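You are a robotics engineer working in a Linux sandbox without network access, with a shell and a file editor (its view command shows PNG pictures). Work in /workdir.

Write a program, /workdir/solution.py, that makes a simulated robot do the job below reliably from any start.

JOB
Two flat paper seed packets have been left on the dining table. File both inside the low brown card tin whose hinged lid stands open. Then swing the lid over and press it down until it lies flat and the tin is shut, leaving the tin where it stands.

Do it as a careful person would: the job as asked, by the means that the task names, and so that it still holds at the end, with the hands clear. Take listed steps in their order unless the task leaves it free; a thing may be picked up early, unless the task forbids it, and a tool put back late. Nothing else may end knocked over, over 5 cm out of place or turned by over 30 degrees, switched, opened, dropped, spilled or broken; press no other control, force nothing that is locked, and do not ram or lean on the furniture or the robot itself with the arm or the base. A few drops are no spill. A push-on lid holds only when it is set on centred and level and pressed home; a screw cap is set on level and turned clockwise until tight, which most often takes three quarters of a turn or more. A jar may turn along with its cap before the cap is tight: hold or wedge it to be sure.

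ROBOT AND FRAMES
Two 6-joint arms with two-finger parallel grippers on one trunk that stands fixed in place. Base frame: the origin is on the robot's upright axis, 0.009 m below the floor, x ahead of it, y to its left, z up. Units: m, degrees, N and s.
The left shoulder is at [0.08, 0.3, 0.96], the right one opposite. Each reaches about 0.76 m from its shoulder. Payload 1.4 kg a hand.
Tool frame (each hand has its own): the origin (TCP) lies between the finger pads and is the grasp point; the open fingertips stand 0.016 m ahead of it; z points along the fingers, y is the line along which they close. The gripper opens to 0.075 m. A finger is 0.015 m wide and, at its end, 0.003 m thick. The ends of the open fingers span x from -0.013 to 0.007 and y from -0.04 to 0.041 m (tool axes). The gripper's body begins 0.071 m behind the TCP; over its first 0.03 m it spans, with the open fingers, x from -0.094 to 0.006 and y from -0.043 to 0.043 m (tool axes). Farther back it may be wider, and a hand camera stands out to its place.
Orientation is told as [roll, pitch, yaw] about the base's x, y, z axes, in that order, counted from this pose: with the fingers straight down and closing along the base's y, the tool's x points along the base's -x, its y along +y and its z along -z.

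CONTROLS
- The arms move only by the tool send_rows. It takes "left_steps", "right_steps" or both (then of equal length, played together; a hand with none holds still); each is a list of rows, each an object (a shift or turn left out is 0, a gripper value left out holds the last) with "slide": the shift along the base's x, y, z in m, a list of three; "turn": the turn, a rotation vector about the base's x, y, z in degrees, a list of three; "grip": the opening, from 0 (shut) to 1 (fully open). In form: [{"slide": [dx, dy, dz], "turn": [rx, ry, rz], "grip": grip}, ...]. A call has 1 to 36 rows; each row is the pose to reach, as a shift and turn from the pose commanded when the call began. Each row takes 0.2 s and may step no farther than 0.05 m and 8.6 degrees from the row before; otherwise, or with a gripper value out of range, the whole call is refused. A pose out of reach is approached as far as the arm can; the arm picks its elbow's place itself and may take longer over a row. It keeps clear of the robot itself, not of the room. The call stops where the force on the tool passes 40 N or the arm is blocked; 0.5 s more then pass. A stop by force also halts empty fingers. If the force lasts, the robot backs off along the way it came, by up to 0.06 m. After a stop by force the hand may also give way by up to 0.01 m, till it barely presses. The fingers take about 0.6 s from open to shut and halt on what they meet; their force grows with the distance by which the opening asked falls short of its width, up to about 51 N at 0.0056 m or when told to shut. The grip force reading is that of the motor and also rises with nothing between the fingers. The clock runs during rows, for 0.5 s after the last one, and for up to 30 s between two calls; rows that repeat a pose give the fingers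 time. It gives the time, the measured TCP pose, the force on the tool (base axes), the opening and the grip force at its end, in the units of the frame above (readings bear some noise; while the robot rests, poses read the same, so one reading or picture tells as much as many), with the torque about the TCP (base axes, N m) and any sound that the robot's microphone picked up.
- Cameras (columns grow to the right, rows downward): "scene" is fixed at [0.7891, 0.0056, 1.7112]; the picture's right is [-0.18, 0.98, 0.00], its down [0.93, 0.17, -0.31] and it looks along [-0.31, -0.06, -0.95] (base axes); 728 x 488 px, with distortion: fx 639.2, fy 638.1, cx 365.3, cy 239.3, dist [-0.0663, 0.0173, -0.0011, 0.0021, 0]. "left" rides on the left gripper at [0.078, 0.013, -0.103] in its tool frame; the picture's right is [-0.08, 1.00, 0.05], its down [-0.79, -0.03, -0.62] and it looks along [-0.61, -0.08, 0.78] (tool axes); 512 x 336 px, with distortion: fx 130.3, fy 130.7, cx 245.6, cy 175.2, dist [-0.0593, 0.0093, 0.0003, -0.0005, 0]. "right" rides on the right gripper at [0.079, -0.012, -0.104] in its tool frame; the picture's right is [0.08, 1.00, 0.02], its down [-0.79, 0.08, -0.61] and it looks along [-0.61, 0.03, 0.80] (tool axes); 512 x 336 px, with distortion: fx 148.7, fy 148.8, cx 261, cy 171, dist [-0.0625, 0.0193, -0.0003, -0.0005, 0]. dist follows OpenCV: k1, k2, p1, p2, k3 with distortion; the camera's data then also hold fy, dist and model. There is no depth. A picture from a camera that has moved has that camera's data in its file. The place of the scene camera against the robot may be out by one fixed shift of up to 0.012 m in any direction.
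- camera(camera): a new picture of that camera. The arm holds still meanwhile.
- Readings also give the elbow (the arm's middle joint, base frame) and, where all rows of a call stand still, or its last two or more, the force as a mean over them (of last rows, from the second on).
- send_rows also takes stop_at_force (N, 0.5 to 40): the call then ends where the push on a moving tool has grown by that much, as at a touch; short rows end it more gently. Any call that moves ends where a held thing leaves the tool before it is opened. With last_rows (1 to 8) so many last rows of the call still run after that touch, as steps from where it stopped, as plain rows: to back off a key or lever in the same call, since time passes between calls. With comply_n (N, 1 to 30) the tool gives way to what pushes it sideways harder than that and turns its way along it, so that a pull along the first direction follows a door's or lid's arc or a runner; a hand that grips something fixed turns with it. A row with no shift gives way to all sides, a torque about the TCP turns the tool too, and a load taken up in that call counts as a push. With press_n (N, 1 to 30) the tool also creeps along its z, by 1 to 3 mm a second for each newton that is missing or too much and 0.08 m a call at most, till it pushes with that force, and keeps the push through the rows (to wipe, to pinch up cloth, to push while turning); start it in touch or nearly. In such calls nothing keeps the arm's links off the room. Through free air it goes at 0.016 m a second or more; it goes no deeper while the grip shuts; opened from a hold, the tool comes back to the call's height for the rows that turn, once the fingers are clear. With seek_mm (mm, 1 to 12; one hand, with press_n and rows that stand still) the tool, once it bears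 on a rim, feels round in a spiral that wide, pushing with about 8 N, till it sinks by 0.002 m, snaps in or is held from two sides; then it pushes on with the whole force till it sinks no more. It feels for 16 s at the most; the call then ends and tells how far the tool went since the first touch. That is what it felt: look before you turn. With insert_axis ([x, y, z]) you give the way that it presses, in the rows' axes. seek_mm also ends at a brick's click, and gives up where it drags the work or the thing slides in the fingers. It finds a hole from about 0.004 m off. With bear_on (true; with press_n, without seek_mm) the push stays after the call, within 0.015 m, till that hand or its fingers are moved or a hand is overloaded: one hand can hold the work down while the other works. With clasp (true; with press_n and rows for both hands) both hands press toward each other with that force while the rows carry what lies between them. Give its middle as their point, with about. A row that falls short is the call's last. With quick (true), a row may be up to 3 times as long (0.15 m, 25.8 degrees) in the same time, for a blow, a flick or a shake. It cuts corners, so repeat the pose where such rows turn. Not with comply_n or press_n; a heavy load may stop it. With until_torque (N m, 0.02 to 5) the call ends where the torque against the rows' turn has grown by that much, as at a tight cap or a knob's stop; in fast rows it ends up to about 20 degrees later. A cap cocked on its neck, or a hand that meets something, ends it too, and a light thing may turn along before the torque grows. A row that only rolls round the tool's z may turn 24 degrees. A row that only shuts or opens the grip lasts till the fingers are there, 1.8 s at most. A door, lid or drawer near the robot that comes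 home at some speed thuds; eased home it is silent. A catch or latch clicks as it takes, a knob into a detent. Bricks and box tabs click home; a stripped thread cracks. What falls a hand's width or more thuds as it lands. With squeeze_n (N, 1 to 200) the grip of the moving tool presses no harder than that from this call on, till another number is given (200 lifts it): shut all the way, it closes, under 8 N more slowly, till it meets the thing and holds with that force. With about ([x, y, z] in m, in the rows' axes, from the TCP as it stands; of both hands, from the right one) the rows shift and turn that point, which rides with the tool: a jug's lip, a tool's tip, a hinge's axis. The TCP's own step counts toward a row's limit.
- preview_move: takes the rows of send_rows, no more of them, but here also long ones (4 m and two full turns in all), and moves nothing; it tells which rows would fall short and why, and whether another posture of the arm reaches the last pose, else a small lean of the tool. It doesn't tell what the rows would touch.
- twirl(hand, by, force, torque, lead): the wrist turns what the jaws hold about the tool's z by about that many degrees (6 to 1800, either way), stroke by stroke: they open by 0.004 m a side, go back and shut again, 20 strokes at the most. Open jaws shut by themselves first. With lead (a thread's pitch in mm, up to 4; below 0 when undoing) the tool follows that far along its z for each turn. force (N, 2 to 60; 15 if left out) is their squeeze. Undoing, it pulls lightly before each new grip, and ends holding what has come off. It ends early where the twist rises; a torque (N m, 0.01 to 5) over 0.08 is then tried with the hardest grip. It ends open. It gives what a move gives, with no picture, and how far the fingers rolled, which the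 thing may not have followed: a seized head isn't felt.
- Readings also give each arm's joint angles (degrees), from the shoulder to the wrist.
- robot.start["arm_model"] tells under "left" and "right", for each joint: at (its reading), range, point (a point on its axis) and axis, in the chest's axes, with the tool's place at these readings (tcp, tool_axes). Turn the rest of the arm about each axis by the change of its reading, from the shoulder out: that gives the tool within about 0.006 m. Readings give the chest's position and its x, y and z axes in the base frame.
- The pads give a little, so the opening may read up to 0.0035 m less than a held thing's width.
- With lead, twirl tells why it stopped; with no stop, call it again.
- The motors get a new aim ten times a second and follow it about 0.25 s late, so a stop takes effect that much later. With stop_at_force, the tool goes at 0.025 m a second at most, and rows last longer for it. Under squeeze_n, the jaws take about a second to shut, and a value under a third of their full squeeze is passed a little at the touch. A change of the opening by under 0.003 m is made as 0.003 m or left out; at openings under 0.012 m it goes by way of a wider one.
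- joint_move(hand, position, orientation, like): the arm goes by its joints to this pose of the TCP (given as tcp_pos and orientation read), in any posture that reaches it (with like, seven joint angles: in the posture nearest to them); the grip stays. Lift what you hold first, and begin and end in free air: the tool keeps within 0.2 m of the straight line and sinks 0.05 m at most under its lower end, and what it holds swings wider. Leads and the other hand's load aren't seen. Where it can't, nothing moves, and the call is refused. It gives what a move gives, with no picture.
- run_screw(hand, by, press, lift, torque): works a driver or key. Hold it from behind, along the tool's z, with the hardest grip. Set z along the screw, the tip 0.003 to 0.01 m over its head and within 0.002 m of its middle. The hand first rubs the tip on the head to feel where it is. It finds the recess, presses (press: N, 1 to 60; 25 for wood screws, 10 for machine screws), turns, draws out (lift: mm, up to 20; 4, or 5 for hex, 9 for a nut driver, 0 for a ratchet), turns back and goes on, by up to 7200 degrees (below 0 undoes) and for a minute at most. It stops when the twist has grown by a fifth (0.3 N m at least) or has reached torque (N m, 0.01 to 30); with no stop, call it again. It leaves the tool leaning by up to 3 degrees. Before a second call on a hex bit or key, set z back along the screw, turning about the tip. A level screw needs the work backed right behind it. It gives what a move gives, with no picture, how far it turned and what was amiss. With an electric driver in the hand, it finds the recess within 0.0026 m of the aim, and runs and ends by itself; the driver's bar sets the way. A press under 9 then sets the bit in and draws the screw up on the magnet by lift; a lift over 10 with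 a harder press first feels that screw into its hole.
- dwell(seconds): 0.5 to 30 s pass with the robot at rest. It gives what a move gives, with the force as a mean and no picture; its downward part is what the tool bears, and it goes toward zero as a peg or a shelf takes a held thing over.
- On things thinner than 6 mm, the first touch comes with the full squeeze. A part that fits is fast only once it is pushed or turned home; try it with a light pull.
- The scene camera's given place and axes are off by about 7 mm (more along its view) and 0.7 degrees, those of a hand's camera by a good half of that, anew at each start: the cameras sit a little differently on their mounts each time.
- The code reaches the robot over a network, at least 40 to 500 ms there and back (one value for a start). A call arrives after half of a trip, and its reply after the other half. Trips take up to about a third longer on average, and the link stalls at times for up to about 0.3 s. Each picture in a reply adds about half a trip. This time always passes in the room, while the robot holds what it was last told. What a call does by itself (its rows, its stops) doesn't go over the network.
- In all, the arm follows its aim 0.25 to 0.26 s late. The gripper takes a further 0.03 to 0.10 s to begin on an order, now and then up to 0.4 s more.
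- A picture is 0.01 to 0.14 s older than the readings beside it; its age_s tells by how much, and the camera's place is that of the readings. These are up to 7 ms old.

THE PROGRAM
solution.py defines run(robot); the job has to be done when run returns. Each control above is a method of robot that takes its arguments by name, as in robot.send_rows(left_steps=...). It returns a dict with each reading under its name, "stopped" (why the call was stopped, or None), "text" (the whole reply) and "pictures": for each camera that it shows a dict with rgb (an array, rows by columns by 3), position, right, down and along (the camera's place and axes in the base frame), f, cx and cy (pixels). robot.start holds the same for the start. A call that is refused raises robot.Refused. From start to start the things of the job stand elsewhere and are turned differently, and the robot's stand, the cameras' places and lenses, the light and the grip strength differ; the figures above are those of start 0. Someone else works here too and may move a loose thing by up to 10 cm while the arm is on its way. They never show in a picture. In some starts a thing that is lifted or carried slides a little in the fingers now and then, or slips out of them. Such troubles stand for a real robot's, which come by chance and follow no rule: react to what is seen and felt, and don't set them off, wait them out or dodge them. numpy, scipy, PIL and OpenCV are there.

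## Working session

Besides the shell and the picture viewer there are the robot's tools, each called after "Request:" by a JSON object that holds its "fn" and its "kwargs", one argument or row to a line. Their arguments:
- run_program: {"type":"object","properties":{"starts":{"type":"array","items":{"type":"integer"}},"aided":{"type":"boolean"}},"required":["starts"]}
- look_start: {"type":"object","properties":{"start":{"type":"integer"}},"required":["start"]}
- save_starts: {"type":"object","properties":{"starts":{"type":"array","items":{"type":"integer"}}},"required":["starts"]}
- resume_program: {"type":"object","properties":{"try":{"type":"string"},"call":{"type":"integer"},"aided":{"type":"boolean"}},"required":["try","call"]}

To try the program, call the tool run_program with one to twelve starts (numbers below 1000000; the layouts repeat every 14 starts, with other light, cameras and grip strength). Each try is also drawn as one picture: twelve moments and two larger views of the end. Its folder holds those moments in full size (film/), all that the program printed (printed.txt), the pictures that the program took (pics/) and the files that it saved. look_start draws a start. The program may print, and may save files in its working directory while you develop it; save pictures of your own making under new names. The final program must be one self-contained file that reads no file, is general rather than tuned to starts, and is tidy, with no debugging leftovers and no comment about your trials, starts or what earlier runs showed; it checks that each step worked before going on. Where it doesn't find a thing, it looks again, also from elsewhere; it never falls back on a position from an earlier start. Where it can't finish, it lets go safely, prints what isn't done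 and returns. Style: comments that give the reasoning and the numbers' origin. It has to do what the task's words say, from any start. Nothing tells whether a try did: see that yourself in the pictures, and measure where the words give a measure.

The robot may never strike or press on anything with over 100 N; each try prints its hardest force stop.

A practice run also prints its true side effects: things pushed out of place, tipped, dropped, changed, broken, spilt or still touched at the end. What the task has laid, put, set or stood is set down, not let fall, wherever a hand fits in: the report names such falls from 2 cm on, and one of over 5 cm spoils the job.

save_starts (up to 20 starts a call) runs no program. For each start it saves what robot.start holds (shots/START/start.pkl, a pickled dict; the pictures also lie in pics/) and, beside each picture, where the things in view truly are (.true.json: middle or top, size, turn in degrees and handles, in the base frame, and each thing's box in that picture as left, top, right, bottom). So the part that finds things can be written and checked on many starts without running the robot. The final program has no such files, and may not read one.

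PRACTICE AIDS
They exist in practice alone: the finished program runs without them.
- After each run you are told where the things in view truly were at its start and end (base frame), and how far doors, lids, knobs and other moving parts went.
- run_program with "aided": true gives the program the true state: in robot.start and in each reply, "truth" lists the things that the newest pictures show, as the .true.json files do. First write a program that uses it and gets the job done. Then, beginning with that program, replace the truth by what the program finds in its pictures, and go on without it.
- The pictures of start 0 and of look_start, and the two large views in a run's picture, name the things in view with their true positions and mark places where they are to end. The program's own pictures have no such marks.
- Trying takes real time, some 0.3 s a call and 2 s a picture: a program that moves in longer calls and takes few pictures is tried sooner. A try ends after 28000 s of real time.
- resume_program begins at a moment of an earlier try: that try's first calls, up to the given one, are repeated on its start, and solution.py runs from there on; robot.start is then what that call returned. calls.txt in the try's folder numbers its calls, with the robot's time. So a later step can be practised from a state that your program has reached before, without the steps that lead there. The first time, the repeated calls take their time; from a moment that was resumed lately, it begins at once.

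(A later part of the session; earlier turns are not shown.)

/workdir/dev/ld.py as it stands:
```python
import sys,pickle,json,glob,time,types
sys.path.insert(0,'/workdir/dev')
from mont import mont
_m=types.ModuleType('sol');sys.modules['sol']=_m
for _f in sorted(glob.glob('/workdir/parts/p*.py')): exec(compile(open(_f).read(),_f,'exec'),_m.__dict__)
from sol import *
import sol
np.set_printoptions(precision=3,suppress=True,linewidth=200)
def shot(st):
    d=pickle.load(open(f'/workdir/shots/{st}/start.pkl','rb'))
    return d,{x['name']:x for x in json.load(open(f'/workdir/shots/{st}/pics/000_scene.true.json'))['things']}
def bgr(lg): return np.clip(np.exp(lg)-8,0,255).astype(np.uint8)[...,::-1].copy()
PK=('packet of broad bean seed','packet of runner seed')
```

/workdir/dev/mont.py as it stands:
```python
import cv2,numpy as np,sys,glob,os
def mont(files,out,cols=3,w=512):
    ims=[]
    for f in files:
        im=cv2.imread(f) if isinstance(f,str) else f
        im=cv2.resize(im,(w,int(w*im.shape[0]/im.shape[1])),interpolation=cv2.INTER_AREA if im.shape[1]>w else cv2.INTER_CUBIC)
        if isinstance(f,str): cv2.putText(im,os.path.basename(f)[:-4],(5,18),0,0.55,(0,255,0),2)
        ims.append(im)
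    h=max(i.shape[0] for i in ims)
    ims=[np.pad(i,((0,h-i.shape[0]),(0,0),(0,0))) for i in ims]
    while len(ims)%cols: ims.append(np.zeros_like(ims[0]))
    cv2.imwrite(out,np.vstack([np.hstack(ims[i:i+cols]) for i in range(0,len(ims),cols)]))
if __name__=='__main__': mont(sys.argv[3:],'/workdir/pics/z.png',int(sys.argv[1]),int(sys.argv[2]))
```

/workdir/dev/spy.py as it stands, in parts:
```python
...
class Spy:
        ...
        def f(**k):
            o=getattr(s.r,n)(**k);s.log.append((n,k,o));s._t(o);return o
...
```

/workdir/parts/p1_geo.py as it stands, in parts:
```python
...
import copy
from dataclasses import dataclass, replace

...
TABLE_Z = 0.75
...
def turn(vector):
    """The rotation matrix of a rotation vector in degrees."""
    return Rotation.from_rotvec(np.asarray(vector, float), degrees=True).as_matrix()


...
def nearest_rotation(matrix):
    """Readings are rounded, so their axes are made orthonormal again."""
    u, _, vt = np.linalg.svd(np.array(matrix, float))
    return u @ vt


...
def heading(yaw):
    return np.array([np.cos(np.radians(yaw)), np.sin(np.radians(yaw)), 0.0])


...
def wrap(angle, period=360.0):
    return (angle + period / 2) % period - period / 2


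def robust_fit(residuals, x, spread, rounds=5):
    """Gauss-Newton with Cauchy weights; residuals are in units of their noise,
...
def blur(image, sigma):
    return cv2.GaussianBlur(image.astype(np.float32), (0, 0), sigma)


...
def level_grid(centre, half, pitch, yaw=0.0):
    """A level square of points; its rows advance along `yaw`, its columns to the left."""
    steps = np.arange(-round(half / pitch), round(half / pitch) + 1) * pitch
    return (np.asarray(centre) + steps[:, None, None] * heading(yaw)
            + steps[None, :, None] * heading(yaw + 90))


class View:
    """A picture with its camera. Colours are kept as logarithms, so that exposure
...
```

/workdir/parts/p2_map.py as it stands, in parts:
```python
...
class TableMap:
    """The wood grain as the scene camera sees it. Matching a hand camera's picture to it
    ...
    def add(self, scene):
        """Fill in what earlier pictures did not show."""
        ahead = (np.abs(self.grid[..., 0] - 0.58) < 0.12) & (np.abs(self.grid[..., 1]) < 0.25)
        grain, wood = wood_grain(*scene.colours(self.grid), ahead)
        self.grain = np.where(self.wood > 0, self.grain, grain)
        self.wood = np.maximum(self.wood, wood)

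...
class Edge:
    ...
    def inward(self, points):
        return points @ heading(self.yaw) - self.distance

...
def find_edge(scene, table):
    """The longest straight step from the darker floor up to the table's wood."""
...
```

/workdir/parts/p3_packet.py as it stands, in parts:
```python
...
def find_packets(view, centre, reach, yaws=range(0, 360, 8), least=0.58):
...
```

View /workdir/pics/z.png

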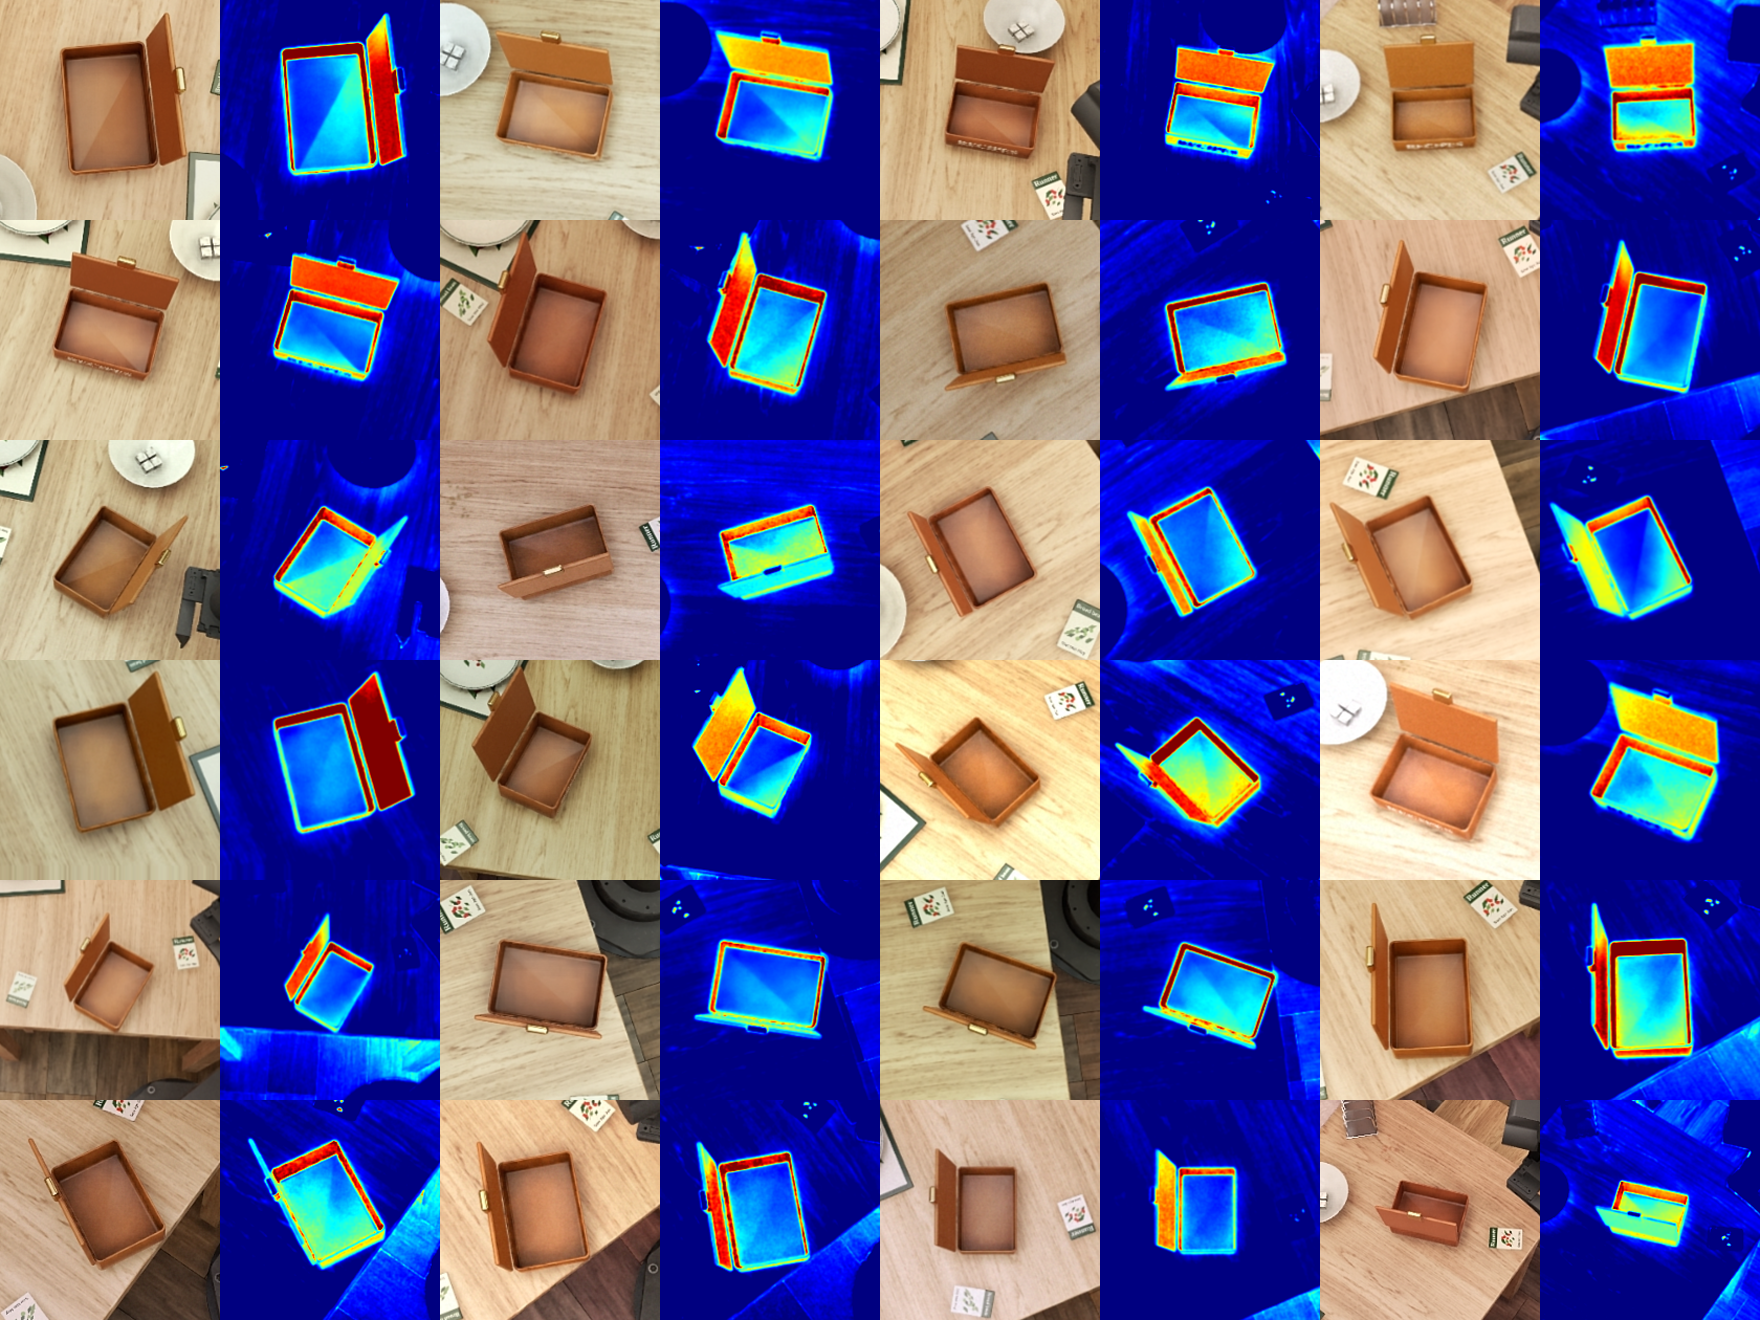

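```bash
cd /workdir && cat > parts/p4_tin.py <<'E'


# ---------------------------------------------------------------- finding the tin

@dataclass
class Tin:
    """Its own axes: x from the front to the hinge, y along the hinge, z up from the table.
    Its size varies, its proportions (1 : 0.687 : 0.311) do not."""
    x: float
    y: float
    yaw: float
    length: float
    lid: float  # degrees open

    @property
    def width(self):
        return 0.687 * self.length

    @property
    def height(self):
        return 0.311 * self.length

    def point(self, local):
        return np.asarray(local) @ turn([0, 0, self.yaw]).T + [self.x, self.y, TABLE_Z]

    @property
    def lid_axes(self):
        """The tin's axes, turned with the lid: its free edge is at -x, its outer face at +z."""
        return turn([0, 0, self.yaw]) @ turn([0, self.lid, 0])

    def lid_point(self, local):
        hinge = self.point([self.width / 2 + 0.002, 0, self.height + 0.002])
        return np.asarray(local) @ self.lid_axes.T + hinge


def corners(xs, ys, zs):
    return np.array([[x, y, z] for x in xs for y in ys for z in zs])


def redness(colours, wood):
    """How much redder than the table: 0.4 to 1 for the tin's walls, under 0.15 for wood."""
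    return np.clip((colours - wood) @ [1.0, -0.5, -0.5], 0.12, 0.7)


class TinPicture:
    """The redness round a place, on a grid that faces the camera, to fit a tin to."""

    def __init__(self, view, wood, edge, middle, pitch):
        self.eye, self.pitch = view.position, pitch
        sight = middle - self.eye
        across = np.cross(sight, view.axes[:, 1])
        self.axes = nearest_rotation([across, np.cross(sight, across), sight])
        self.distance = np.linalg.norm(sight)
        grid = level_grid([0, 0, self.distance], 0.18, pitch)
        rays = grid @ self.axes
        colours, shown = view.colours(self.eye + rays)
        shown &= np.linalg.norm(grid[..., :2], axis=2) < 0.18
        self.red = redness(colours, wood)[shown]
        self.places = (grid[shown] / [1, 1, self.distance]).T.astype(np.float32)
        ground = self.eye + rays * (TABLE_Z - self.eye[2]) / np.minimum(rays[..., 2:], -1e-3)
        self.off_table = edge.inward(ground[shown]) < 0

    def cover(self, points):
        """The share of each cell that the hull of these points hides."""
        local = (points - self.eye) @ self.axes.T
        hull = cv2.convexHull(np.float32(local[:, :2] / local[:, 2:] * self.distance))[:, 0]
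        hull = np.column_stack([hull, np.ones(len(hull))])
        sides = np.cross(hull, np.roll(hull, -1, axis=0))
        sides /= np.linalg.norm(sides[:, :2], axis=1, keepdims=True) * 2.5 * self.pitch
        return np.clip(0.5 + (np.float32(sides) @ self.places).min(axis=0), 0, 1)

    def misfit(self, tin):
        """What is left when each face of the tin is painted in its mean redness."""
        def outline(inset, *heights):
            x, y = (np.array([-1, 1]) * (side / 2 - inset) for side in (tin.width, tin.length))
            cut = np.array([-0.005, 0.005])  # the corners are rounded
            return tin.point(np.vstack([corners(x - cut, y, heights), corners(x, y - cut, heights)]))

        ends, front = (-tin.length / 2, tin.length / 2), -tin.width - 0.002
        mouth = self.cover(outline(0.003, tin.height))
        faces = [self.cover(tin.lid_point(corners((front - 0.011, front), (-0.014, 0.014), (-0.002, 0.01)))),
                 self.cover(tin.lid_point(corners((front, -0.002), ends, (-0.002, 0.002)))),
                 mouth * self.cover(outline(0.003, 0.003)), mouth,
                 self.cover(outline(0, 0, tin.height)), self.off_table, 1.0]
        unpainted, rest = np.ones(len(self.red), np.float32), self.red.copy()
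        for face in faces:  # from the front to the back
            share = unpainted * face
            rest -= share * (share ** 2 @ self.red) / (share @ share + 1e-6)
            unpainted -= share
        return rest

    def fit(self, tin, rounds):
        """The best tin near this one, and the share of the picture's variance it explains."""
        first = np.array(astuple(tin))
        change = robust_fit(lambda x: self.misfit(Tin(*first + x)) / 0.3, np.zeros(5),
                            [0.02, 0.02, 20.0, self.pitch ** -2 * 1e-8, 10.0], rounds)
        tin = Tin(*first + change)
        return tin, 1 - np.mean(self.misfit(tin) ** 2) / (self.red.var() + 1e-6)


def find_tin(scene, wood, edge):
    grid = level_grid([0.55, 0, TABLE_Z + 0.06], 0.45, 0.005)
    colours, shown = scene.colours(grid)
    mass = blur((redness(colours, wood) - 0.12) * shown * (edge.inward(grid) > 0.02), 8)
    peaks = np.argwhere((mass == cv2.dilate(mass, np.ones((21, 21)))) & (mass > 0.03))
    found = []
    for i, j in sorted(peaks, key=lambda p: -mass[tuple(p)])[:4]:
        coarse = TinPicture(scene, wood, edge, grid[i, j], 0.005)
        fits = [coarse.fit(Tin(*(grid[i, j] - 0.02 * heading(yaw))[:2], yaw, 0.163, 97.0), 6)
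                for yaw in range(-180, 180, 30)]
        found += fits
    found = sorted(found, key=lambda f: -f[1])
    fine = TinPicture(scene, wood, edge, found[0][0].point([0.02, 0, 0.07]), 0.0015)
    distinct = []
    for tin, _ in found:
        if len(distinct) < 3 and all(abs(wrap(tin.yaw - t.yaw)) > 20 for t in distinct):
            distinct.append(tin)
    return sorted([fine.fit(tin, 6) for tin in distinct], key=lambda f: -f[1])
E
sed -i 's/from dataclasses import dataclass, replace/from dataclasses import astuple, dataclass, replace/' parts/p1_geo.py
cat > dev/t_tin.py <<'E'
from ld import *
def to_map(st):
    pass
E=[]
for st in range(int(sys.argv[1]),int(sys.argv[2])):
    d,T=shot(st);v=View(d['pictures']['scene']);M=TableMap(v);e=find_edge(v,M)
    c,sh=v.colours(level_grid([0.55,0,TABLE_Z],0.2,0.005));wood=np.median(c[sh],axis=0)
    t0=time.time();F=find_tin(v,wood,e);t=F[0][0];dt=time.time()-t0
    B=T['recipes tin'];Ld=T.get('recipes tin lid',{'now':0})
    off=[np.array(T[n]['centre'][:2])-p[0].centre[:2] for n in PK if n in T for p in [find_packets(v,np.r_[T[n]['centre'][:2],0.755],0.04,yaws=T[n]['yaw']+np.array([90,-90]))] if p]
    off=np.mean(off,0)
    er=[*((np.array([t.x,t.y])+off-B['centre'][:2])*1000),wrap(t.yaw-B['yaw']-90),(t.length-B['size'][0])*1000,t.lid-Ld['now']];E.append(er)
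    if np.abs(er).max()>4 or F[0][1]<0.8 or (F[0][1]-F[1][1]<0.05 and abs(wrap(F[1][0].yaw-t.yaw))>10): print(st,np.round(er,1),[(round(f[0].yaw),round(f[1],2)) for f in F],round(dt,1))
print(np.median(E,0),np.std(E,0),dt)
E
export OMP_NUM_THREADS=1 OPENBLAS_NUM_THREADS=1; python dev/t_tin.py 0 50 & python dev/t_tin.py 50 100; wait
```

```text
50 [ -2.2 -11.2  -8.9   4.7 -11.2] [(-116, np.float64(0.74)), (-10, np.float64(0.71)), (76, np.float64(0.7))] 1.0
51 [-0.1  2.   0.8 -4.7 -0.2] [(116, np.float64(0.95)), (-64, np.float64(0.92)), (-160, np.float64(0.0))] 0.9
52 [ 33.5   9.4 -92.4  10.6  -2.2] [(-103, np.float64(0.64)), (164, np.float64(0.58)), (64, np.float64(0.0))] 1.0
53 [ 498.9  -11.4 -100.6    0.8  -20.7] [(-88, np.float64(0.7)), (33, np.float64(0.67)), (-173, np.float64(0.0))] 0.9
54 [469.2 -21.6 123.3 -11.    2.6] [(-165, np.float64(0.81)), (-186, np.float64(0.76)), (-111, np.float64(0.0))] 0.9
55 [ 26.   48.7 172.2  -6.4 -33.9] [(-112, np.float64(0.52)), (74, np.float64(0.5)), (-179, np.float64(0.0))] 0.8
56 [307.6 -39.4 -97.4   1.9  35.3] [(8, np.float64(0.73)), (-70, np.float64(0.0)), (107, np.float64(0.0))] 0.5
57 [374.3 110.3 -21.7   2.4  -6.2] [(-112, np.float64(0.82)), (66, np.float64(0.81)), (-86, np.float64(0.0))] 0.9
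58 [422.1  42.2 111.9  10.9  -0.8] [(107, np.float64(0.71)), (148, np.float64(0.67)), (90, np.float64(0.66))] 1.0
59 [443.6  43.6 -39.3   0.7 -14.1] [(-94, np.float64(0.73)), (17, np.float64(0.68)), (82, np.float64(0.65))] 0.9
60 [ 44.2  16.8 -96.7  10.4   0.9] [(-98, np.float64(0.66)), (-12, np.float64(0.61)), (-185, np.float64(0.57))] 1.0
61 [495.8 -18.  150.2  -7.7 -27.4] [(-131, np.float64(0.78)), (162, np.float64(0.76)), (0, np.float64(0.6))] 0.9
63 [ 472.5 -415.9  -14.9  -15.8  -16.5] [(7, np.float64(0.83)), (-139, np.float64(0.78)), (-102, np.float64(0.73))] 0.9
64 [-30.6 -27.1 104.4  -4.9  -8.5] [(-3, np.float64(0.64)), (-104, np.float64(0.64)), (62, np.float64(0.55))] 1.0
66 [451.4 -13.   85.    1.4  -7.5] [(74, np.float64(0.72)), (-67, np.float64(0.72)), (29, np.float64(0.7))] 0.9
67 [ 72.2  18.3 178.2  15.8 -10.1] [(-169, np.float64(0.76)), (14, np.float64(0.67)), (-153, np.float64(0.66))] 0.9
69 [ -12.2   45.1 -100.4  -11.3    2.6] [(-24, np.float64(0.54)), (74, np.float64(0.52)), (-115, np.float64(0.49))] 0.5
70 [ 201.7 -479.7  -19.1   -5.9    6.2] [(86, np.float64(0.61)), (-82, np.float64(0.0)), (55, np.float64(0.0))] 0.7
71 [ 366.   115.4 -131.1   -1.7   -1.1] [(139, np.float64(0.73)), (70, np.float64(0.68)), (-112, np.float64(0.68))] 0.5
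72 [414.   21.8  97.7 -10.8  15.7] [(93, np.float64(0.76)), (74, np.float64(0.74)), (158, np.float64(0.7))] 0.9
73 [430.8  12.4  86.3   2.1 -20. ] [(31, np.float64(0.75)), (57, np.float64(0.74)), (-118, np.float64(0.74))] 0.7
74 [71.6 -8.9 -6.   0.   0.3] [(-7, np.float64(0.6)), (167, np.float64(0.59)), (-158, np.float64(0.51))] 0.6
75 [  8.   27.   -1.9  -4.9 -11.5] [(77, np.float64(0.55)), (-29, np.float64(0.53)), (-111, np.float64(0.44))] 0.9
76 [ 171.6 -451.7   24.     5.6    6.4] [(88, np.float64(0.46)), (106, np.float64(0.43)), (-118, np.float64(0.0))] 0.7
77 [ 515.9 -404.6 -108.8   -7.5  -21.8] [(-87, np.float64(0.82)), (-108, np.float64(0.81)), (22, np.float64(0.0))] 0.5
78 [ 0.9 -2.3 -2.6 -2.4  4.6] [(-110, np.float64(0.88)), (-20, np.float64(0.7)), (61, np.float64(0.65))] 1.0
79 [-1.2 -2.  -0.  -4.3  1.3] [(115, np.float64(0.95)), (-65, np.float64(0.91)), (29, np.float64(0.7))] 0.9
80 [477.1  27.8 -71.4   8.4  10. ] [(-82, np.float64(0.69)), (87, np.float64(0.63)), (-185, np.float64(0.0))] 0.9
81 [ 508.8  -10.4 -105.2    3.4  -20.2] [(-92, np.float64(0.72)), (65, np.float64(0.71)), (104, np.float64(0.71))] 0.7
82 [470.4 -25.  128.3  -7.2 -10.5] [(-160, np.float64(0.77)), (-190, np.float64(0.73)), (-112, np.float64(0.0))] 0.8
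83 [ 42.9  73.3 -13.7 -10.5 -30.1] [(62, np.float64(0.47)), (-97, np.float64(0.45)), (-120, np.float64(0.44))] 0.7
84 [339.8 -61.2 -70.5 -20.6  51.8] [(34, np.float64(0.7)), (6, np.float64(0.67)), (-70, np.float64(0.0))] 0.9
85 [ 259.4 -383.6    3.    -6.5  -23.4] [(-87, np.float64(0.74)), (89, np.float64(0.7)), (-53, np.float64(0.0))] 0.7
86 [411.7  17.6  78.1   0.1  23.3] [(73, np.float64(0.68)), (159, np.float64(0.64)), (-82, np.float64(0.6))] 0.9
87 [440.4  45.1 -39.2   1.2 -23.3] [(-94, np.float64(0.75)), (22, np.float64(0.74)), (58, np.float64(0.69))] 0.9
88 [  91.1   -2.3 -179.5    1.1  -19.7] [(-180, np.float64(0.74)), (-2, np.float64(0.67)), (85, np.float64(0.5))] 0.5
89 [ 8.9 21.6 -2.3 -4.6 -9. ] [(77, np.float64(0.61)), (-7, np.float64(0.6)), (-25, np.float64(0.57))] 0.9
90 [ 338.8 -467.5   24.4    3.     1.2] [(88, np.float64(0.64)), (74, np.float64(0.55)), (-88, np.float64(0.47))] 0.9
91 [ 503.1 -382.5 -167.3  -10.3  -35.8] [(-145, np.float64(0.79)), (93, np.float64(0.79)), (52, np.float64(0.0))] 0.8
92 [-32.1 -17.4  87.4  -2.9 -11.1] [(-20, np.float64(0.7)), (-105, np.float64(0.67)), (-4, np.float64(0.66))] 0.9
93 [ 0.8 -2.   0.1 -0.6 -0.1] [(115, np.float64(0.95)), (-65, np.float64(0.92)), (-84, np.float64(0.0))] 0.9
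94 [476.4  17.1 -75.1   6.3 -10.2] [(-86, np.float64(0.78)), (97, np.float64(0.74)), (67, np.float64(0.72))] 0.6
95 [ 495.    -6.9 -101.1   -0.6  -22.4] [(-88, np.float64(0.71)), (33, np.float64(0.68)), (63, np.float64(0.65))] 0.9
98 [345.9 -59.6 -58.1 -25.6  30.2] [(47, np.float64(0.69)), (-170, np.float64(0.68)), (103, np.float64(0.0))] 0.8
99 [374.3 101.2 -25.1 -13.1  -3.2] [(-115, np.float64(0.75)), (144, np.float64(0.75)), (61, np.float64(0.75))] 0.5
[283.468  -1.993  -2.436  -2.035  -2.724] [208.35  156.432  84.704   7.763  16.697] 0.45308351516723633
0 [-14.1  38.7   0.2  -5.5  -0.6] [(105, np.float64(0.56)), (-61, np.float64(0.56)), (-86, np.float64(0.49))] 1.0
1 [376.3  98.8 152.6  -7.5 -18.3] [(63, np.float64(0.73)), (-112, np.float64(0.72)), (140, np.float64(0.71))] 0.9
2 [434.1  36.9 115.4   6.7  -1.1] [(110, np.float64(0.69)), (167, np.float64(0.0)), (-7, np.float64(0.0))] 1.0
3 [432.8  40.5 -43.1   5.3 -20.9] [(-98, np.float64(0.7)), (26, np.float64(0.66)), (79, np.float64(0.66))] 1.0
4 [ 87.5  -6.7 175.2  -2.8 -14.8] [(174, np.float64(0.69)), (-1, np.float64(0.62)), (90, np.float64(0.0))] 0.8
5 [ 5.7 20.4 -1.6 -5.3 -8.8] [(77, np.float64(0.65)), (-26, np.float64(0.58)), (-185, np.float64(0.0))] 1.0
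6 [458.4 -36.3 120.1   9.6  -0.8] [(-176, np.float64(0.83)), (-12, np.float64(0.79)), (64, np.float64(0.0))] 0.7
7 [ 50.2   3.6 174.1   0.1 -18.1] [(-164, np.float64(0.56)), (22, np.float64(0.53)), (112, np.float64(0.01))] 1.0
9 [ 0.3  2.1  0.5 -3.6  1.1] [(116, np.float64(0.93)), (-64, np.float64(0.9)), (30, np.float64(0.63))] 0.9
10 [ 460.1   11.9 -133.4   18.9   16.8] [(-144, np.float64(0.78)), (24, np.float64(0.78)), (-99, np.float64(0.74))] 0.8
11 [449.8 -39.6  68.6   6.6 -15.1] [(82, np.float64(0.64)), (-179, np.float64(0.36)), (-92, np.float64(0.0))] 0.7
12 [  12.3   54.3 -177.4    7.8  -26.6] [(-105, np.float64(0.72)), (73, np.float64(0.59)), (-137, np.float64(0.5))] 0.8
13 [ 57.7  82.6 165.3  -5.8   7.9] [(-119, np.float64(0.53)), (63, np.float64(0.53)), (-103, np.float64(0.53))] 0.8
14 [330.  -62.7 -78.9 -10.6  12.7] [(26, np.float64(0.71)), (-161, np.float64(0.61)), (-73, np.float64(0.0))] 0.9
15 [388.1 108.8 168.5   1.2 -14.3] [(78, np.float64(0.69)), (-113, np.float64(0.62)), (8, np.float64(0.0))] 1.0
16 [404.6  27.6  99.   -5.8  22.2] [(94, np.float64(0.78)), (-14, np.float64(0.7)), (-78, np.float64(0.7))] 0.9
17 [415.8  29.   78.7  -0.2 -31.3] [(24, np.float64(0.67)), (-96, np.float64(0.65)), (80, np.float64(0.64))] 1.0
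18 [403.4 -77.2  53.4 -11.4  43.1] [(52, np.float64(0.71)), (-180, np.float64(0.0)), (1, np.float64(0.0))] 0.9
19 [490.5   1.6  79.2 -15.5 -27.3] [(158, np.float64(0.77)), (-184, np.float64(0.71)), (86, np.float64(0.0))] 0.8
20 [ 29.9  39.5 173.4   9.  -26.9] [(-123, np.float64(0.63)), (64, np.float64(0.51)), (89, np.float64(0.0))] 0.9
21 [ 0.4  1.2 -0.6 -4.7  2.6] [(21, np.float64(0.91)), (-153, np.float64(0.48)), (123, np.float64(0.03))] 0.7
22 [516.8  18.9 -99.4  -3.7   4.4] [(154, np.float64(0.86)), (-177, np.float64(0.0)), (-2, np.float64(0.0))] 0.9
23 [-0.2  0.9  0.1 -4.8  0.8] [(115, np.float64(0.95)), (-65, np.float64(0.91)), (29, np.float64(0.69))] 1.0
24 [450.2  33.9 -72.8   4.9 -12.4] [(-84, np.float64(0.78)), (61, np.float64(0.76)), (30, np.float64(0.75))] 0.5
25 [493.6  -1.4 -78.9  -4.2 -21.3] [(-66, np.float64(0.74)), (79, np.float64(0.7)), (23, np.float64(0.69))] 0.8
28 [342.9 -69.5 -70.4 -17.7  46. ] [(35, np.float64(0.68)), (-80, np.float64(0.0)), (104, np.float64(0.0))] 0.7
29 [373.4 106.9 -24.3  -8.3  -6.6] [(-114, np.float64(0.75)), (63, np.float64(0.75)), (141, np.float64(0.71))] 0.8
30 [407.2  32.2  95.6   3.9   6.9] [(91, np.float64(0.72)), (-16, np.float64(0.69)), (-175, np.float64(0.0))] 0.9
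31 [444.5  41.5 -40.9   1.  -15.4] [(-96, np.float64(0.74)), (19, np.float64(0.7)), (-75, np.float64(0.65))] 0.9
32 [64.6  1.6  2.4  2.6  2.2] [(1, np.float64(0.63)), (-179, np.float64(0.6)), (161, np.float64(0.57))] 0.9
33 [ 20.1  51.6 174.   -5.4 -24. ] [(-107, np.float64(0.56)), (79, np.float64(0.48)), (-32, np.float64(0.44))] 0.9
35 [ 0.6 -1.1  0.4 -5.9  1.7] [(22, np.float64(0.9)), (-172, np.float64(0.02)), (83, np.float64(0.02))] 0.9
38 [453.6  26.9 -73.4   4.7  -2.4] [(-84, np.float64(0.81)), (84, np.float64(0.78)), (69, np.float64(0.76))] 0.7
39 [495.1  -7.1 -92.   -5.2 -23. ] [(-79, np.float64(0.79)), (67, np.float64(0.75)), (-139, np.float64(0.7))] 0.8
40 [ 29.9  59.  178.   13.9 -19.7] [(-110, np.float64(0.75)), (60, np.float64(0.62)), (72, np.float64(0.61))] 0.9
41 [246.2 433.2 107.   -4.8  -8.7] [(-177, np.float64(0.74)), (96, np.float64(0.73)), (3, np.float64(0.7))] 0.6
42 [-7.5 36.  -2.3 -1.6 -0.9] [(103, np.float64(0.53)), (-88, np.float64(0.43)), (71, np.float64(0.0))] 0.7
43 [-0.7 -4.5 -0.  -3.5 -0.2] [(-90, np.float64(0.85)), (4, np.float64(0.71)), (93, np.float64(0.0))] 0.5
44 [431.   36.1 112.9   8.5  -2.3] [(108, np.float64(0.72)), (90, np.float64(0.69)), (-17, np.float64(0.69))] 0.9
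45 [417.8  43.5 -38.3   5.5 -13.1] [(-93, np.float64(0.78)), (18, np.float64(0.75)), (83, np.float64(0.75))] 0.9
46 [75.   6.   4.9  1.6  1.8] [(4, np.float64(0.67)), (-170, np.float64(0.64)), (162, np.float64(0.62))] 0.9
48 [ 5.3  6.1 -0.9 -3.2 -5.1] [(63, np.float64(0.81)), (-147, np.float64(0.0)), (7, np.float64(0.0))] 0.9
49 [ 52.7   0.4 179.8  -1.1 -17.2] [(-158, np.float64(0.56)), (22, np.float64(0.52)), (47, np.float64(0.0))] 0.9
[81.267  6.047  0.309 -2.662 -0.998] [206.488  69.592  91.034   6.857  15.529] 0.9083528518676758
```

```bash
cd /workdir && python - <<'E'
s=open('parts/p4_tin.py').read()
i=s.index('class TinPicture')
s=s[:i]+'''class TinPicture:
    """The redness round a place, on a grid that faces the camera, to fit a tin to."""

    def __init__(self, view, wood, edge, middle, half, pitch):
        self.eye, self.pitch = view.position, pitch
        sight = middle - self.eye
        across = np.cross(sight, view.axes[:, 1])
        self.axes = nearest_rotation([across, np.cross(sight, across), sight])
        self.distance = np.linalg.norm(sight)
        grid = level_grid([0, 0, self.distance], half, pitch)
        self.places = np.float32(grid.reshape(-1, 3) / [1, 1, self.distance]).T
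        rays = grid @ self.axes
        colours, shown = view.colours(self.eye + rays)
        self.red = np.float32(redness(colours, wood))
        self.shown = np.float32(shown).ravel()
        self.slopes = rays / np.minimum(rays[..., 2:], -1e-3)
        self.off_table = edge.inward(self.level(TABLE_Z)).ravel() < 0

    def level(self, z):
        """Where each cell's ray meets this height."""
        return self.eye + self.slopes * (z - self.eye[2])

    def cover(self, points):
        """The share of each cell that the hull of these points hides."""
        local = (points - self.eye) @ self.axes.T
        hull = cv2.convexHull(np.float32(local[:, :2] / local[:, 2:] * self.distance))[:, 0]
        hull = np.column_stack([hull, np.ones(len(hull))])
        sides = np.cross(hull, np.roll(hull, -1, axis=0))
        sides /= np.linalg.norm(sides[:, :2], axis=1, keepdims=True) * 2.5 * self.pitch
        return np.clip(0.5 + (np.float32(sides) @ self.places).min(axis=0), 0, 1)

    def faces(self, tin):
        """Each cell's share of tab, lid, floor, inner walls, outer walls, room and table."""
        def outline(inset, *heights):
            x, y = (np.array([-1, 1]) * (side / 2 - inset) for side in (tin.width, tin.length))
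            cut = np.array([-0.005, 0.005])  # the corners are rounded
            return tin.point(np.vstack([corners(x - cut, y, heights), corners(x, y - cut, heights)]))

        ends, front = (-tin.length / 2, tin.length / 2), -tin.width - 0.002
        tab = corners((front - 0.011, front), (-0.014, 0.014), (-0.002, 0.01))
        plate = corners((front, -0.002), ends, (-0.002, 0.002))
        mouth = self.cover(outline(0.003, tin.height))
        faces, free = [], self.shown
        for face in (self.cover(tin.lid_point(tab)), self.cover(tin.lid_point(plate)),
                     mouth * self.cover(outline(0.003, 0.003)), mouth,
                     self.cover(outline(0, 0, tin.height)), self.off_table, 1.0):
            faces.append(free * face)
            free = free - faces[-1]
        return np.array(faces)

    def misfit(self, tin):
        """What is left when each face is painted in its mean redness."""
        faces, red = self.faces(tin), self.red.ravel()
        return red * self.shown - (faces ** 2 @ red / ((faces ** 2).sum(axis=1) + 1e-6)) @ faces

    def slide(self, tin, reach):
        """This tin, shifted to where it best matches in its usual colours."""
        n = round(reach / self.pitch)
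        look = (np.float32([0.3, 0.7, 0.3, 0.7, 0.6, 0.12, 0.12]) @ self.faces(tin)).reshape(self.red.shape)
        j, i = cv2.minMaxLoc(cv2.matchTemplate(self.red, look[n:-n, n:-n], cv2.TM_CCOEFF_NORMED))[3]
        rim, mid = self.level(TABLE_Z + tin.height), len(look) // 2
        dx, dy, _ = rim[mid + i - n, mid + j - n] - rim[mid, mid]
        return replace(tin, x=tin.x + dx, y=tin.y + dy)

    def fit(self, tin, rounds):
        """The share of the picture's variance that the best tin near this one explains, and it."""
        first = np.array(astuple(tin))
        change = robust_fit(lambda x: self.misfit(Tin(*first + x)) / 0.4, np.zeros(5),
                            [0.02, 0.02, 20.0, 0.003, 10.0], rounds)
        tin = Tin(*first + change)
        return 1 - np.mean(self.misfit(tin) ** 2) / (self.red.var() + 1e-6), tin


def find_tin(scene, wood, edge):
    grid = level_grid([0.45, 0, TABLE_Z + 0.06], 0.4, 0.005)
    colours, shown = scene.colours(grid)
    mass = blur((redness(colours, wood) - 0.12) * shown * (edge.inward(grid) > 0.02), 8)
    peaks = np.argwhere((mass == cv2.dilate(mass, np.ones((21, 21)))) & (mass > 0.03))
    found = []
    for i, j in sorted(peaks, key=lambda p: -mass[tuple(p)])[:3]:
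        coarse = TinPicture(scene, wood, edge, grid[i, j], 0.22, 0.005)
        fits = [coarse.fit(coarse.slide(Tin(*grid[i, j, :2], yaw, 0.163, 97.0), 0.08), 4)
                for yaw in range(-180, 180, 20)]
        fits.sort(key=lambda f: -f[0])
        fine = TinPicture(scene, wood, edge, fits[0][1].point([0.02, 0, 0.07]), 0.15, 0.0015)
        distinct = []
        for _, tin in fits:
            if len(distinct) < 2 and all(abs(wrap(tin.yaw - t.yaw)) > 20 for t in distinct):
                distinct.append(tin)
        found += [fine.fit(tin, 8) for tin in distinct]
    return sorted(found, key=lambda f: -f[0])
'''
open('parts/p4_tin.py','w').write(s)
s=open('dev/t_tin.py').read()
s=s.replace('F=find_tin(v,wood,e);','F=[f[::-1] for f in find_tin(v,wood,e)];').replace('round(f[1],2)','round(float(f[1]),2)').replace('np.abs(er).max()>4','np.abs(er).max()>5')
open('dev/t_tin.py','w').write(s)
E
export OMP_NUM_THREADS=1 OPENBLAS_NUM_THREADS=1; (python dev/t_tin.py 0 50 | tail -15) & python dev/t_tin.py 50 100 | tail -15; wait
```

```text
63 [ 1.2 -1.4  0.3 -5.   0.8] [(22, 0.89), (-157, 0.68), (-163, 0.26), (31, 0.2)] 0.7
66 [ 65.2 587.7 -80.   10.9   7.9] [(-91, 0.95), (89, 0.95), (-13, 0.91), (-102, 0.77), (23, 0.75), (167, 0.56)] 1.0
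73 [-0.7 -5.7 -0.6 -0.9 -0.4] [(-56, 0.9), (-156, 0.68), (3, 0.17), (-188, 0.16)] 0.7
76 [ 204.  -506.8 -156.7    4.4   -3. ] [(-93, 0.94), (87, 0.94), (64, 0.93), (-116, 0.56)] 0.7
80 [-13.4   0.6  -0.6  -0.2   8. ] [(-12, 0.8), (129, 0.67), (169, 0.62), (-5, 0.54), (54, 0.51), (-29, 0.5)] 1.1
[ 1.369 -0.409  0.113 -1.517  0.381] [ 29.744 109.758  24.455   2.535   1.835] 0.37640833854675293
10 [-86.2 491.1   5.5   9.    7.9] [(-6, 0.96), (-94, 0.95), (-10, 0.77), (47, 0.74), (169, 0.69), (-42, 0.68)] 1.0
14 [ 265.3 -509.5   73.1   -7.8   -0.4] [(-182, 0.99), (-2, 0.99), (105, 0.93), (-78, 0.58)] 0.7
22 [ 1.1  0.6 -0.1 -1.2  0.8] [(-107, 0.93), (-180, 0.91), (174, 0.91), (-8, 0.68), (-151, 0.28), (-80, 0.27)] 1.0
31 [ 334.   556.1 -132.9   13.    -7. ] [(172, 0.95), (73, 0.93), (-55, 0.89), (125, 0.68), (83, 0.57), (-46, 0.52)] 1.1
35 [ 0.6 -1.1  0.4 -5.9  1.7] [(22, 0.89), (-158, 0.73), (-130, 0.47), (56, 0.38), (50, 0.29), (-156, 0.17)] 1.0
38 [-10.3   2.2   1.8  -0.    7.7] [(-9, 0.79), (168, 0.67), (-25, 0.53), (-1, 0.49), (-72, 0.39), (127, 0.38)] 1.0
41 [ 2.3  0.4 -0.  -2.4  0.3] [(76, 0.94), (-177, 0.9), (-84, 0.86), (-18, 0.51)] 0.7
45 [-0.7 -2.1  0.  -3.4  0.8] [(-55, 0.77), (-137, 0.68), (108, 0.38), (-67, 0.34), (93, 0.33), (54, 0.31)] 1.1
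[ 0.838  0.207  0.2   -2.4    0.241] [ 60.604 126.842  21.452   3.22    2.153] 1.074636697769165
```

```bash
cd /workdir && cat > dev/v_tin.py <<'E'
from ld import *
def overlay(v,wood,e,t,pitch=0.0007):
    P=TinPicture(v,wood,e,t.point([0.02,0,0.07]),0.14,pitch)
    im=bgr(v.colours(P.eye+(P.places.T*[1,1,P.distance]).reshape(P.red.shape+(3,))@P.axes)[0])
    lab=P.faces(t).argmax(0).reshape(P.red.shape)
    b=(lab!=np.roll(lab,1,0))|(lab!=np.roll(lab,1,1))
    b&=(np.add(*np.indices(b.shape))//4)%2==0
    im[b]=(255,255,0);return im
if __name__=='__main__':
  ims=[]
  for st in map(int,sys.argv[1:]):
    d,T=shot(st);v=View(d['pictures']['scene']);M=TableMap(v);e=find_edge(v,M)
    c,sh=v.colours(level_grid([0.55,0,TABLE_Z],0.2,0.005));wood=np.median(c[sh],axis=0)
    t=[f[1] for f in find_tin(v,wood,e) if abs(f[1].y)<0.25][0]
    ims.append(overlay(v,wood,e,t))
  mont(ims,'/workdir/pics/z.png',4,400)
E
python dev/v_tin.py 10 38 80 45 73 35 0 5
```

```text
(no output)
```

View /workdir/pics/z.png

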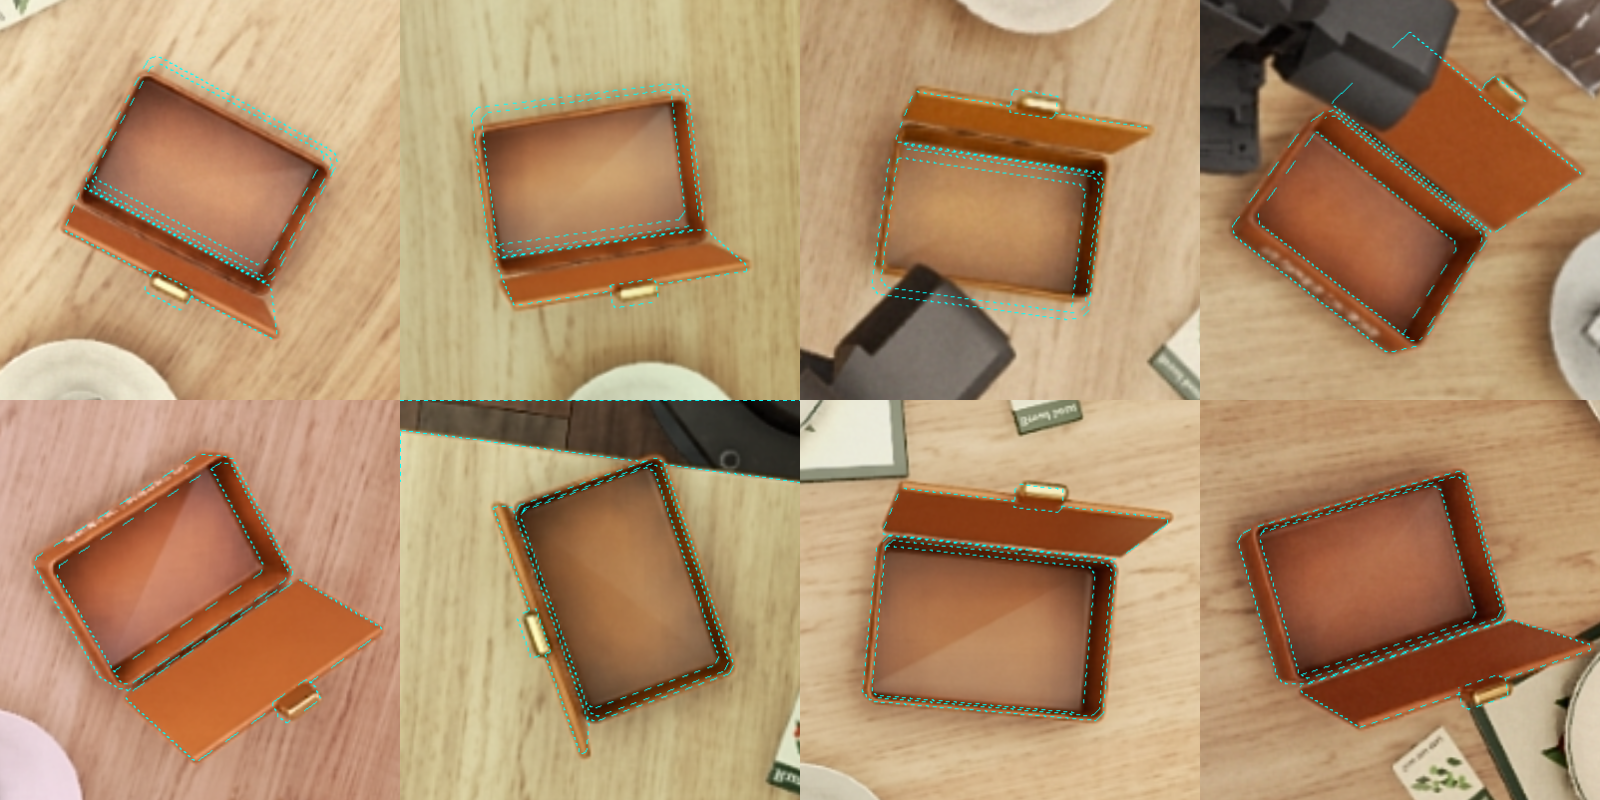

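```bash
cd /workdir && python - <<'E'
s=open('parts/p4_tin.py').read()
s=s.replace('''        self.shown = np.float32(shown).ravel()
''','''        tone = colours - wood
        robot = (tone[..., 0] < -0.5) & (tone[..., 0] < tone[..., 1] - 0.02)  # dark and grey
        self.shown = np.float32(shown & ~robot).ravel()
''')
s=s.replace('''        return red * self.shown - (faces ** 2 @ red / ((faces ** 2).sum(axis=1) + 1e-6)) @ faces
''','''        paint = faces ** 2 @ red / ((faces ** 2).sum(axis=1) + 1e-6)
        return red * self.shown - np.clip(paint, *FACE_REDNESS) @ faces
''')
s=s.replace("np.float32([0.3, 0.7, 0.3, 0.7, 0.6, 0.12, 0.12])","FACE_REDNESS.mean(axis=0)")
s=s.replace('''class TinPicture''','''# The least and the most redness of tab, lid, floor, inner walls, outer walls, room and table.
FACE_REDNESS = np.float32([[0.12, 0.3, 0.12, 0.55, 0.45, 0.12, 0.12],
                           [0.7, 0.7, 0.55, 0.7, 0.7, 0.35, 0.15]])


class TinPicture''')
s=s.replace('''        return 1 - np.mean(self.misfit(tin) ** 2) / (self.red.var() + 1e-6), tin''','''        bare = self.misfit(replace(tin, x=tin.x + 0.5))
        return 1 - np.sum(self.misfit(tin) ** 2) / (np.sum(bare ** 2) + 1.0), tin''')
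open('parts/p4_tin.py','w').write(s)
E
export OMP_NUM_THREADS=1 OPENBLAS_NUM_THREADS=1; (python dev/t_tin.py 0 50 | tail -15) & python dev/t_tin.py 50 100 | tail -15; wait
```

```text
63 [ 1.2 -1.4  0.3 -5.   0.8] [(22, 0.91), (-157, 0.73), (78, -1.08), (143, -2.95)] 0.7
73 [-0.4 -6.2 -0.7 -1.1 -0.7] [(-56, 0.92), (-148, 0.76), (-19, -1.24), (145, -2.67)] 0.8
77 [ 0.7  0.2 -0.2 -0.8  2. ] [(22, 0.9), (-158, 0.87)] 0.4
99 [-1.8 -0.6 -0.4 -5.1  0.4] [(-90, 0.95), (8, 0.7)] 0.4
[ 1.31  -0.613  0.117 -1.595  0.317] [1.28  1.621 0.594 1.697 0.981] 0.3977205753326416
35 [ 0.6 -1.   0.4 -5.8  1.7] [(22, 0.9), (-158, 0.75), (21, 0.04), (59, -0.03), (23, -0.78), (49, -0.96)] 1.1
[ 0.888  0.165  0.189 -2.345  0.232] [1.159 1.321 0.529 1.702 1.2  ] 1.160111665725708
```

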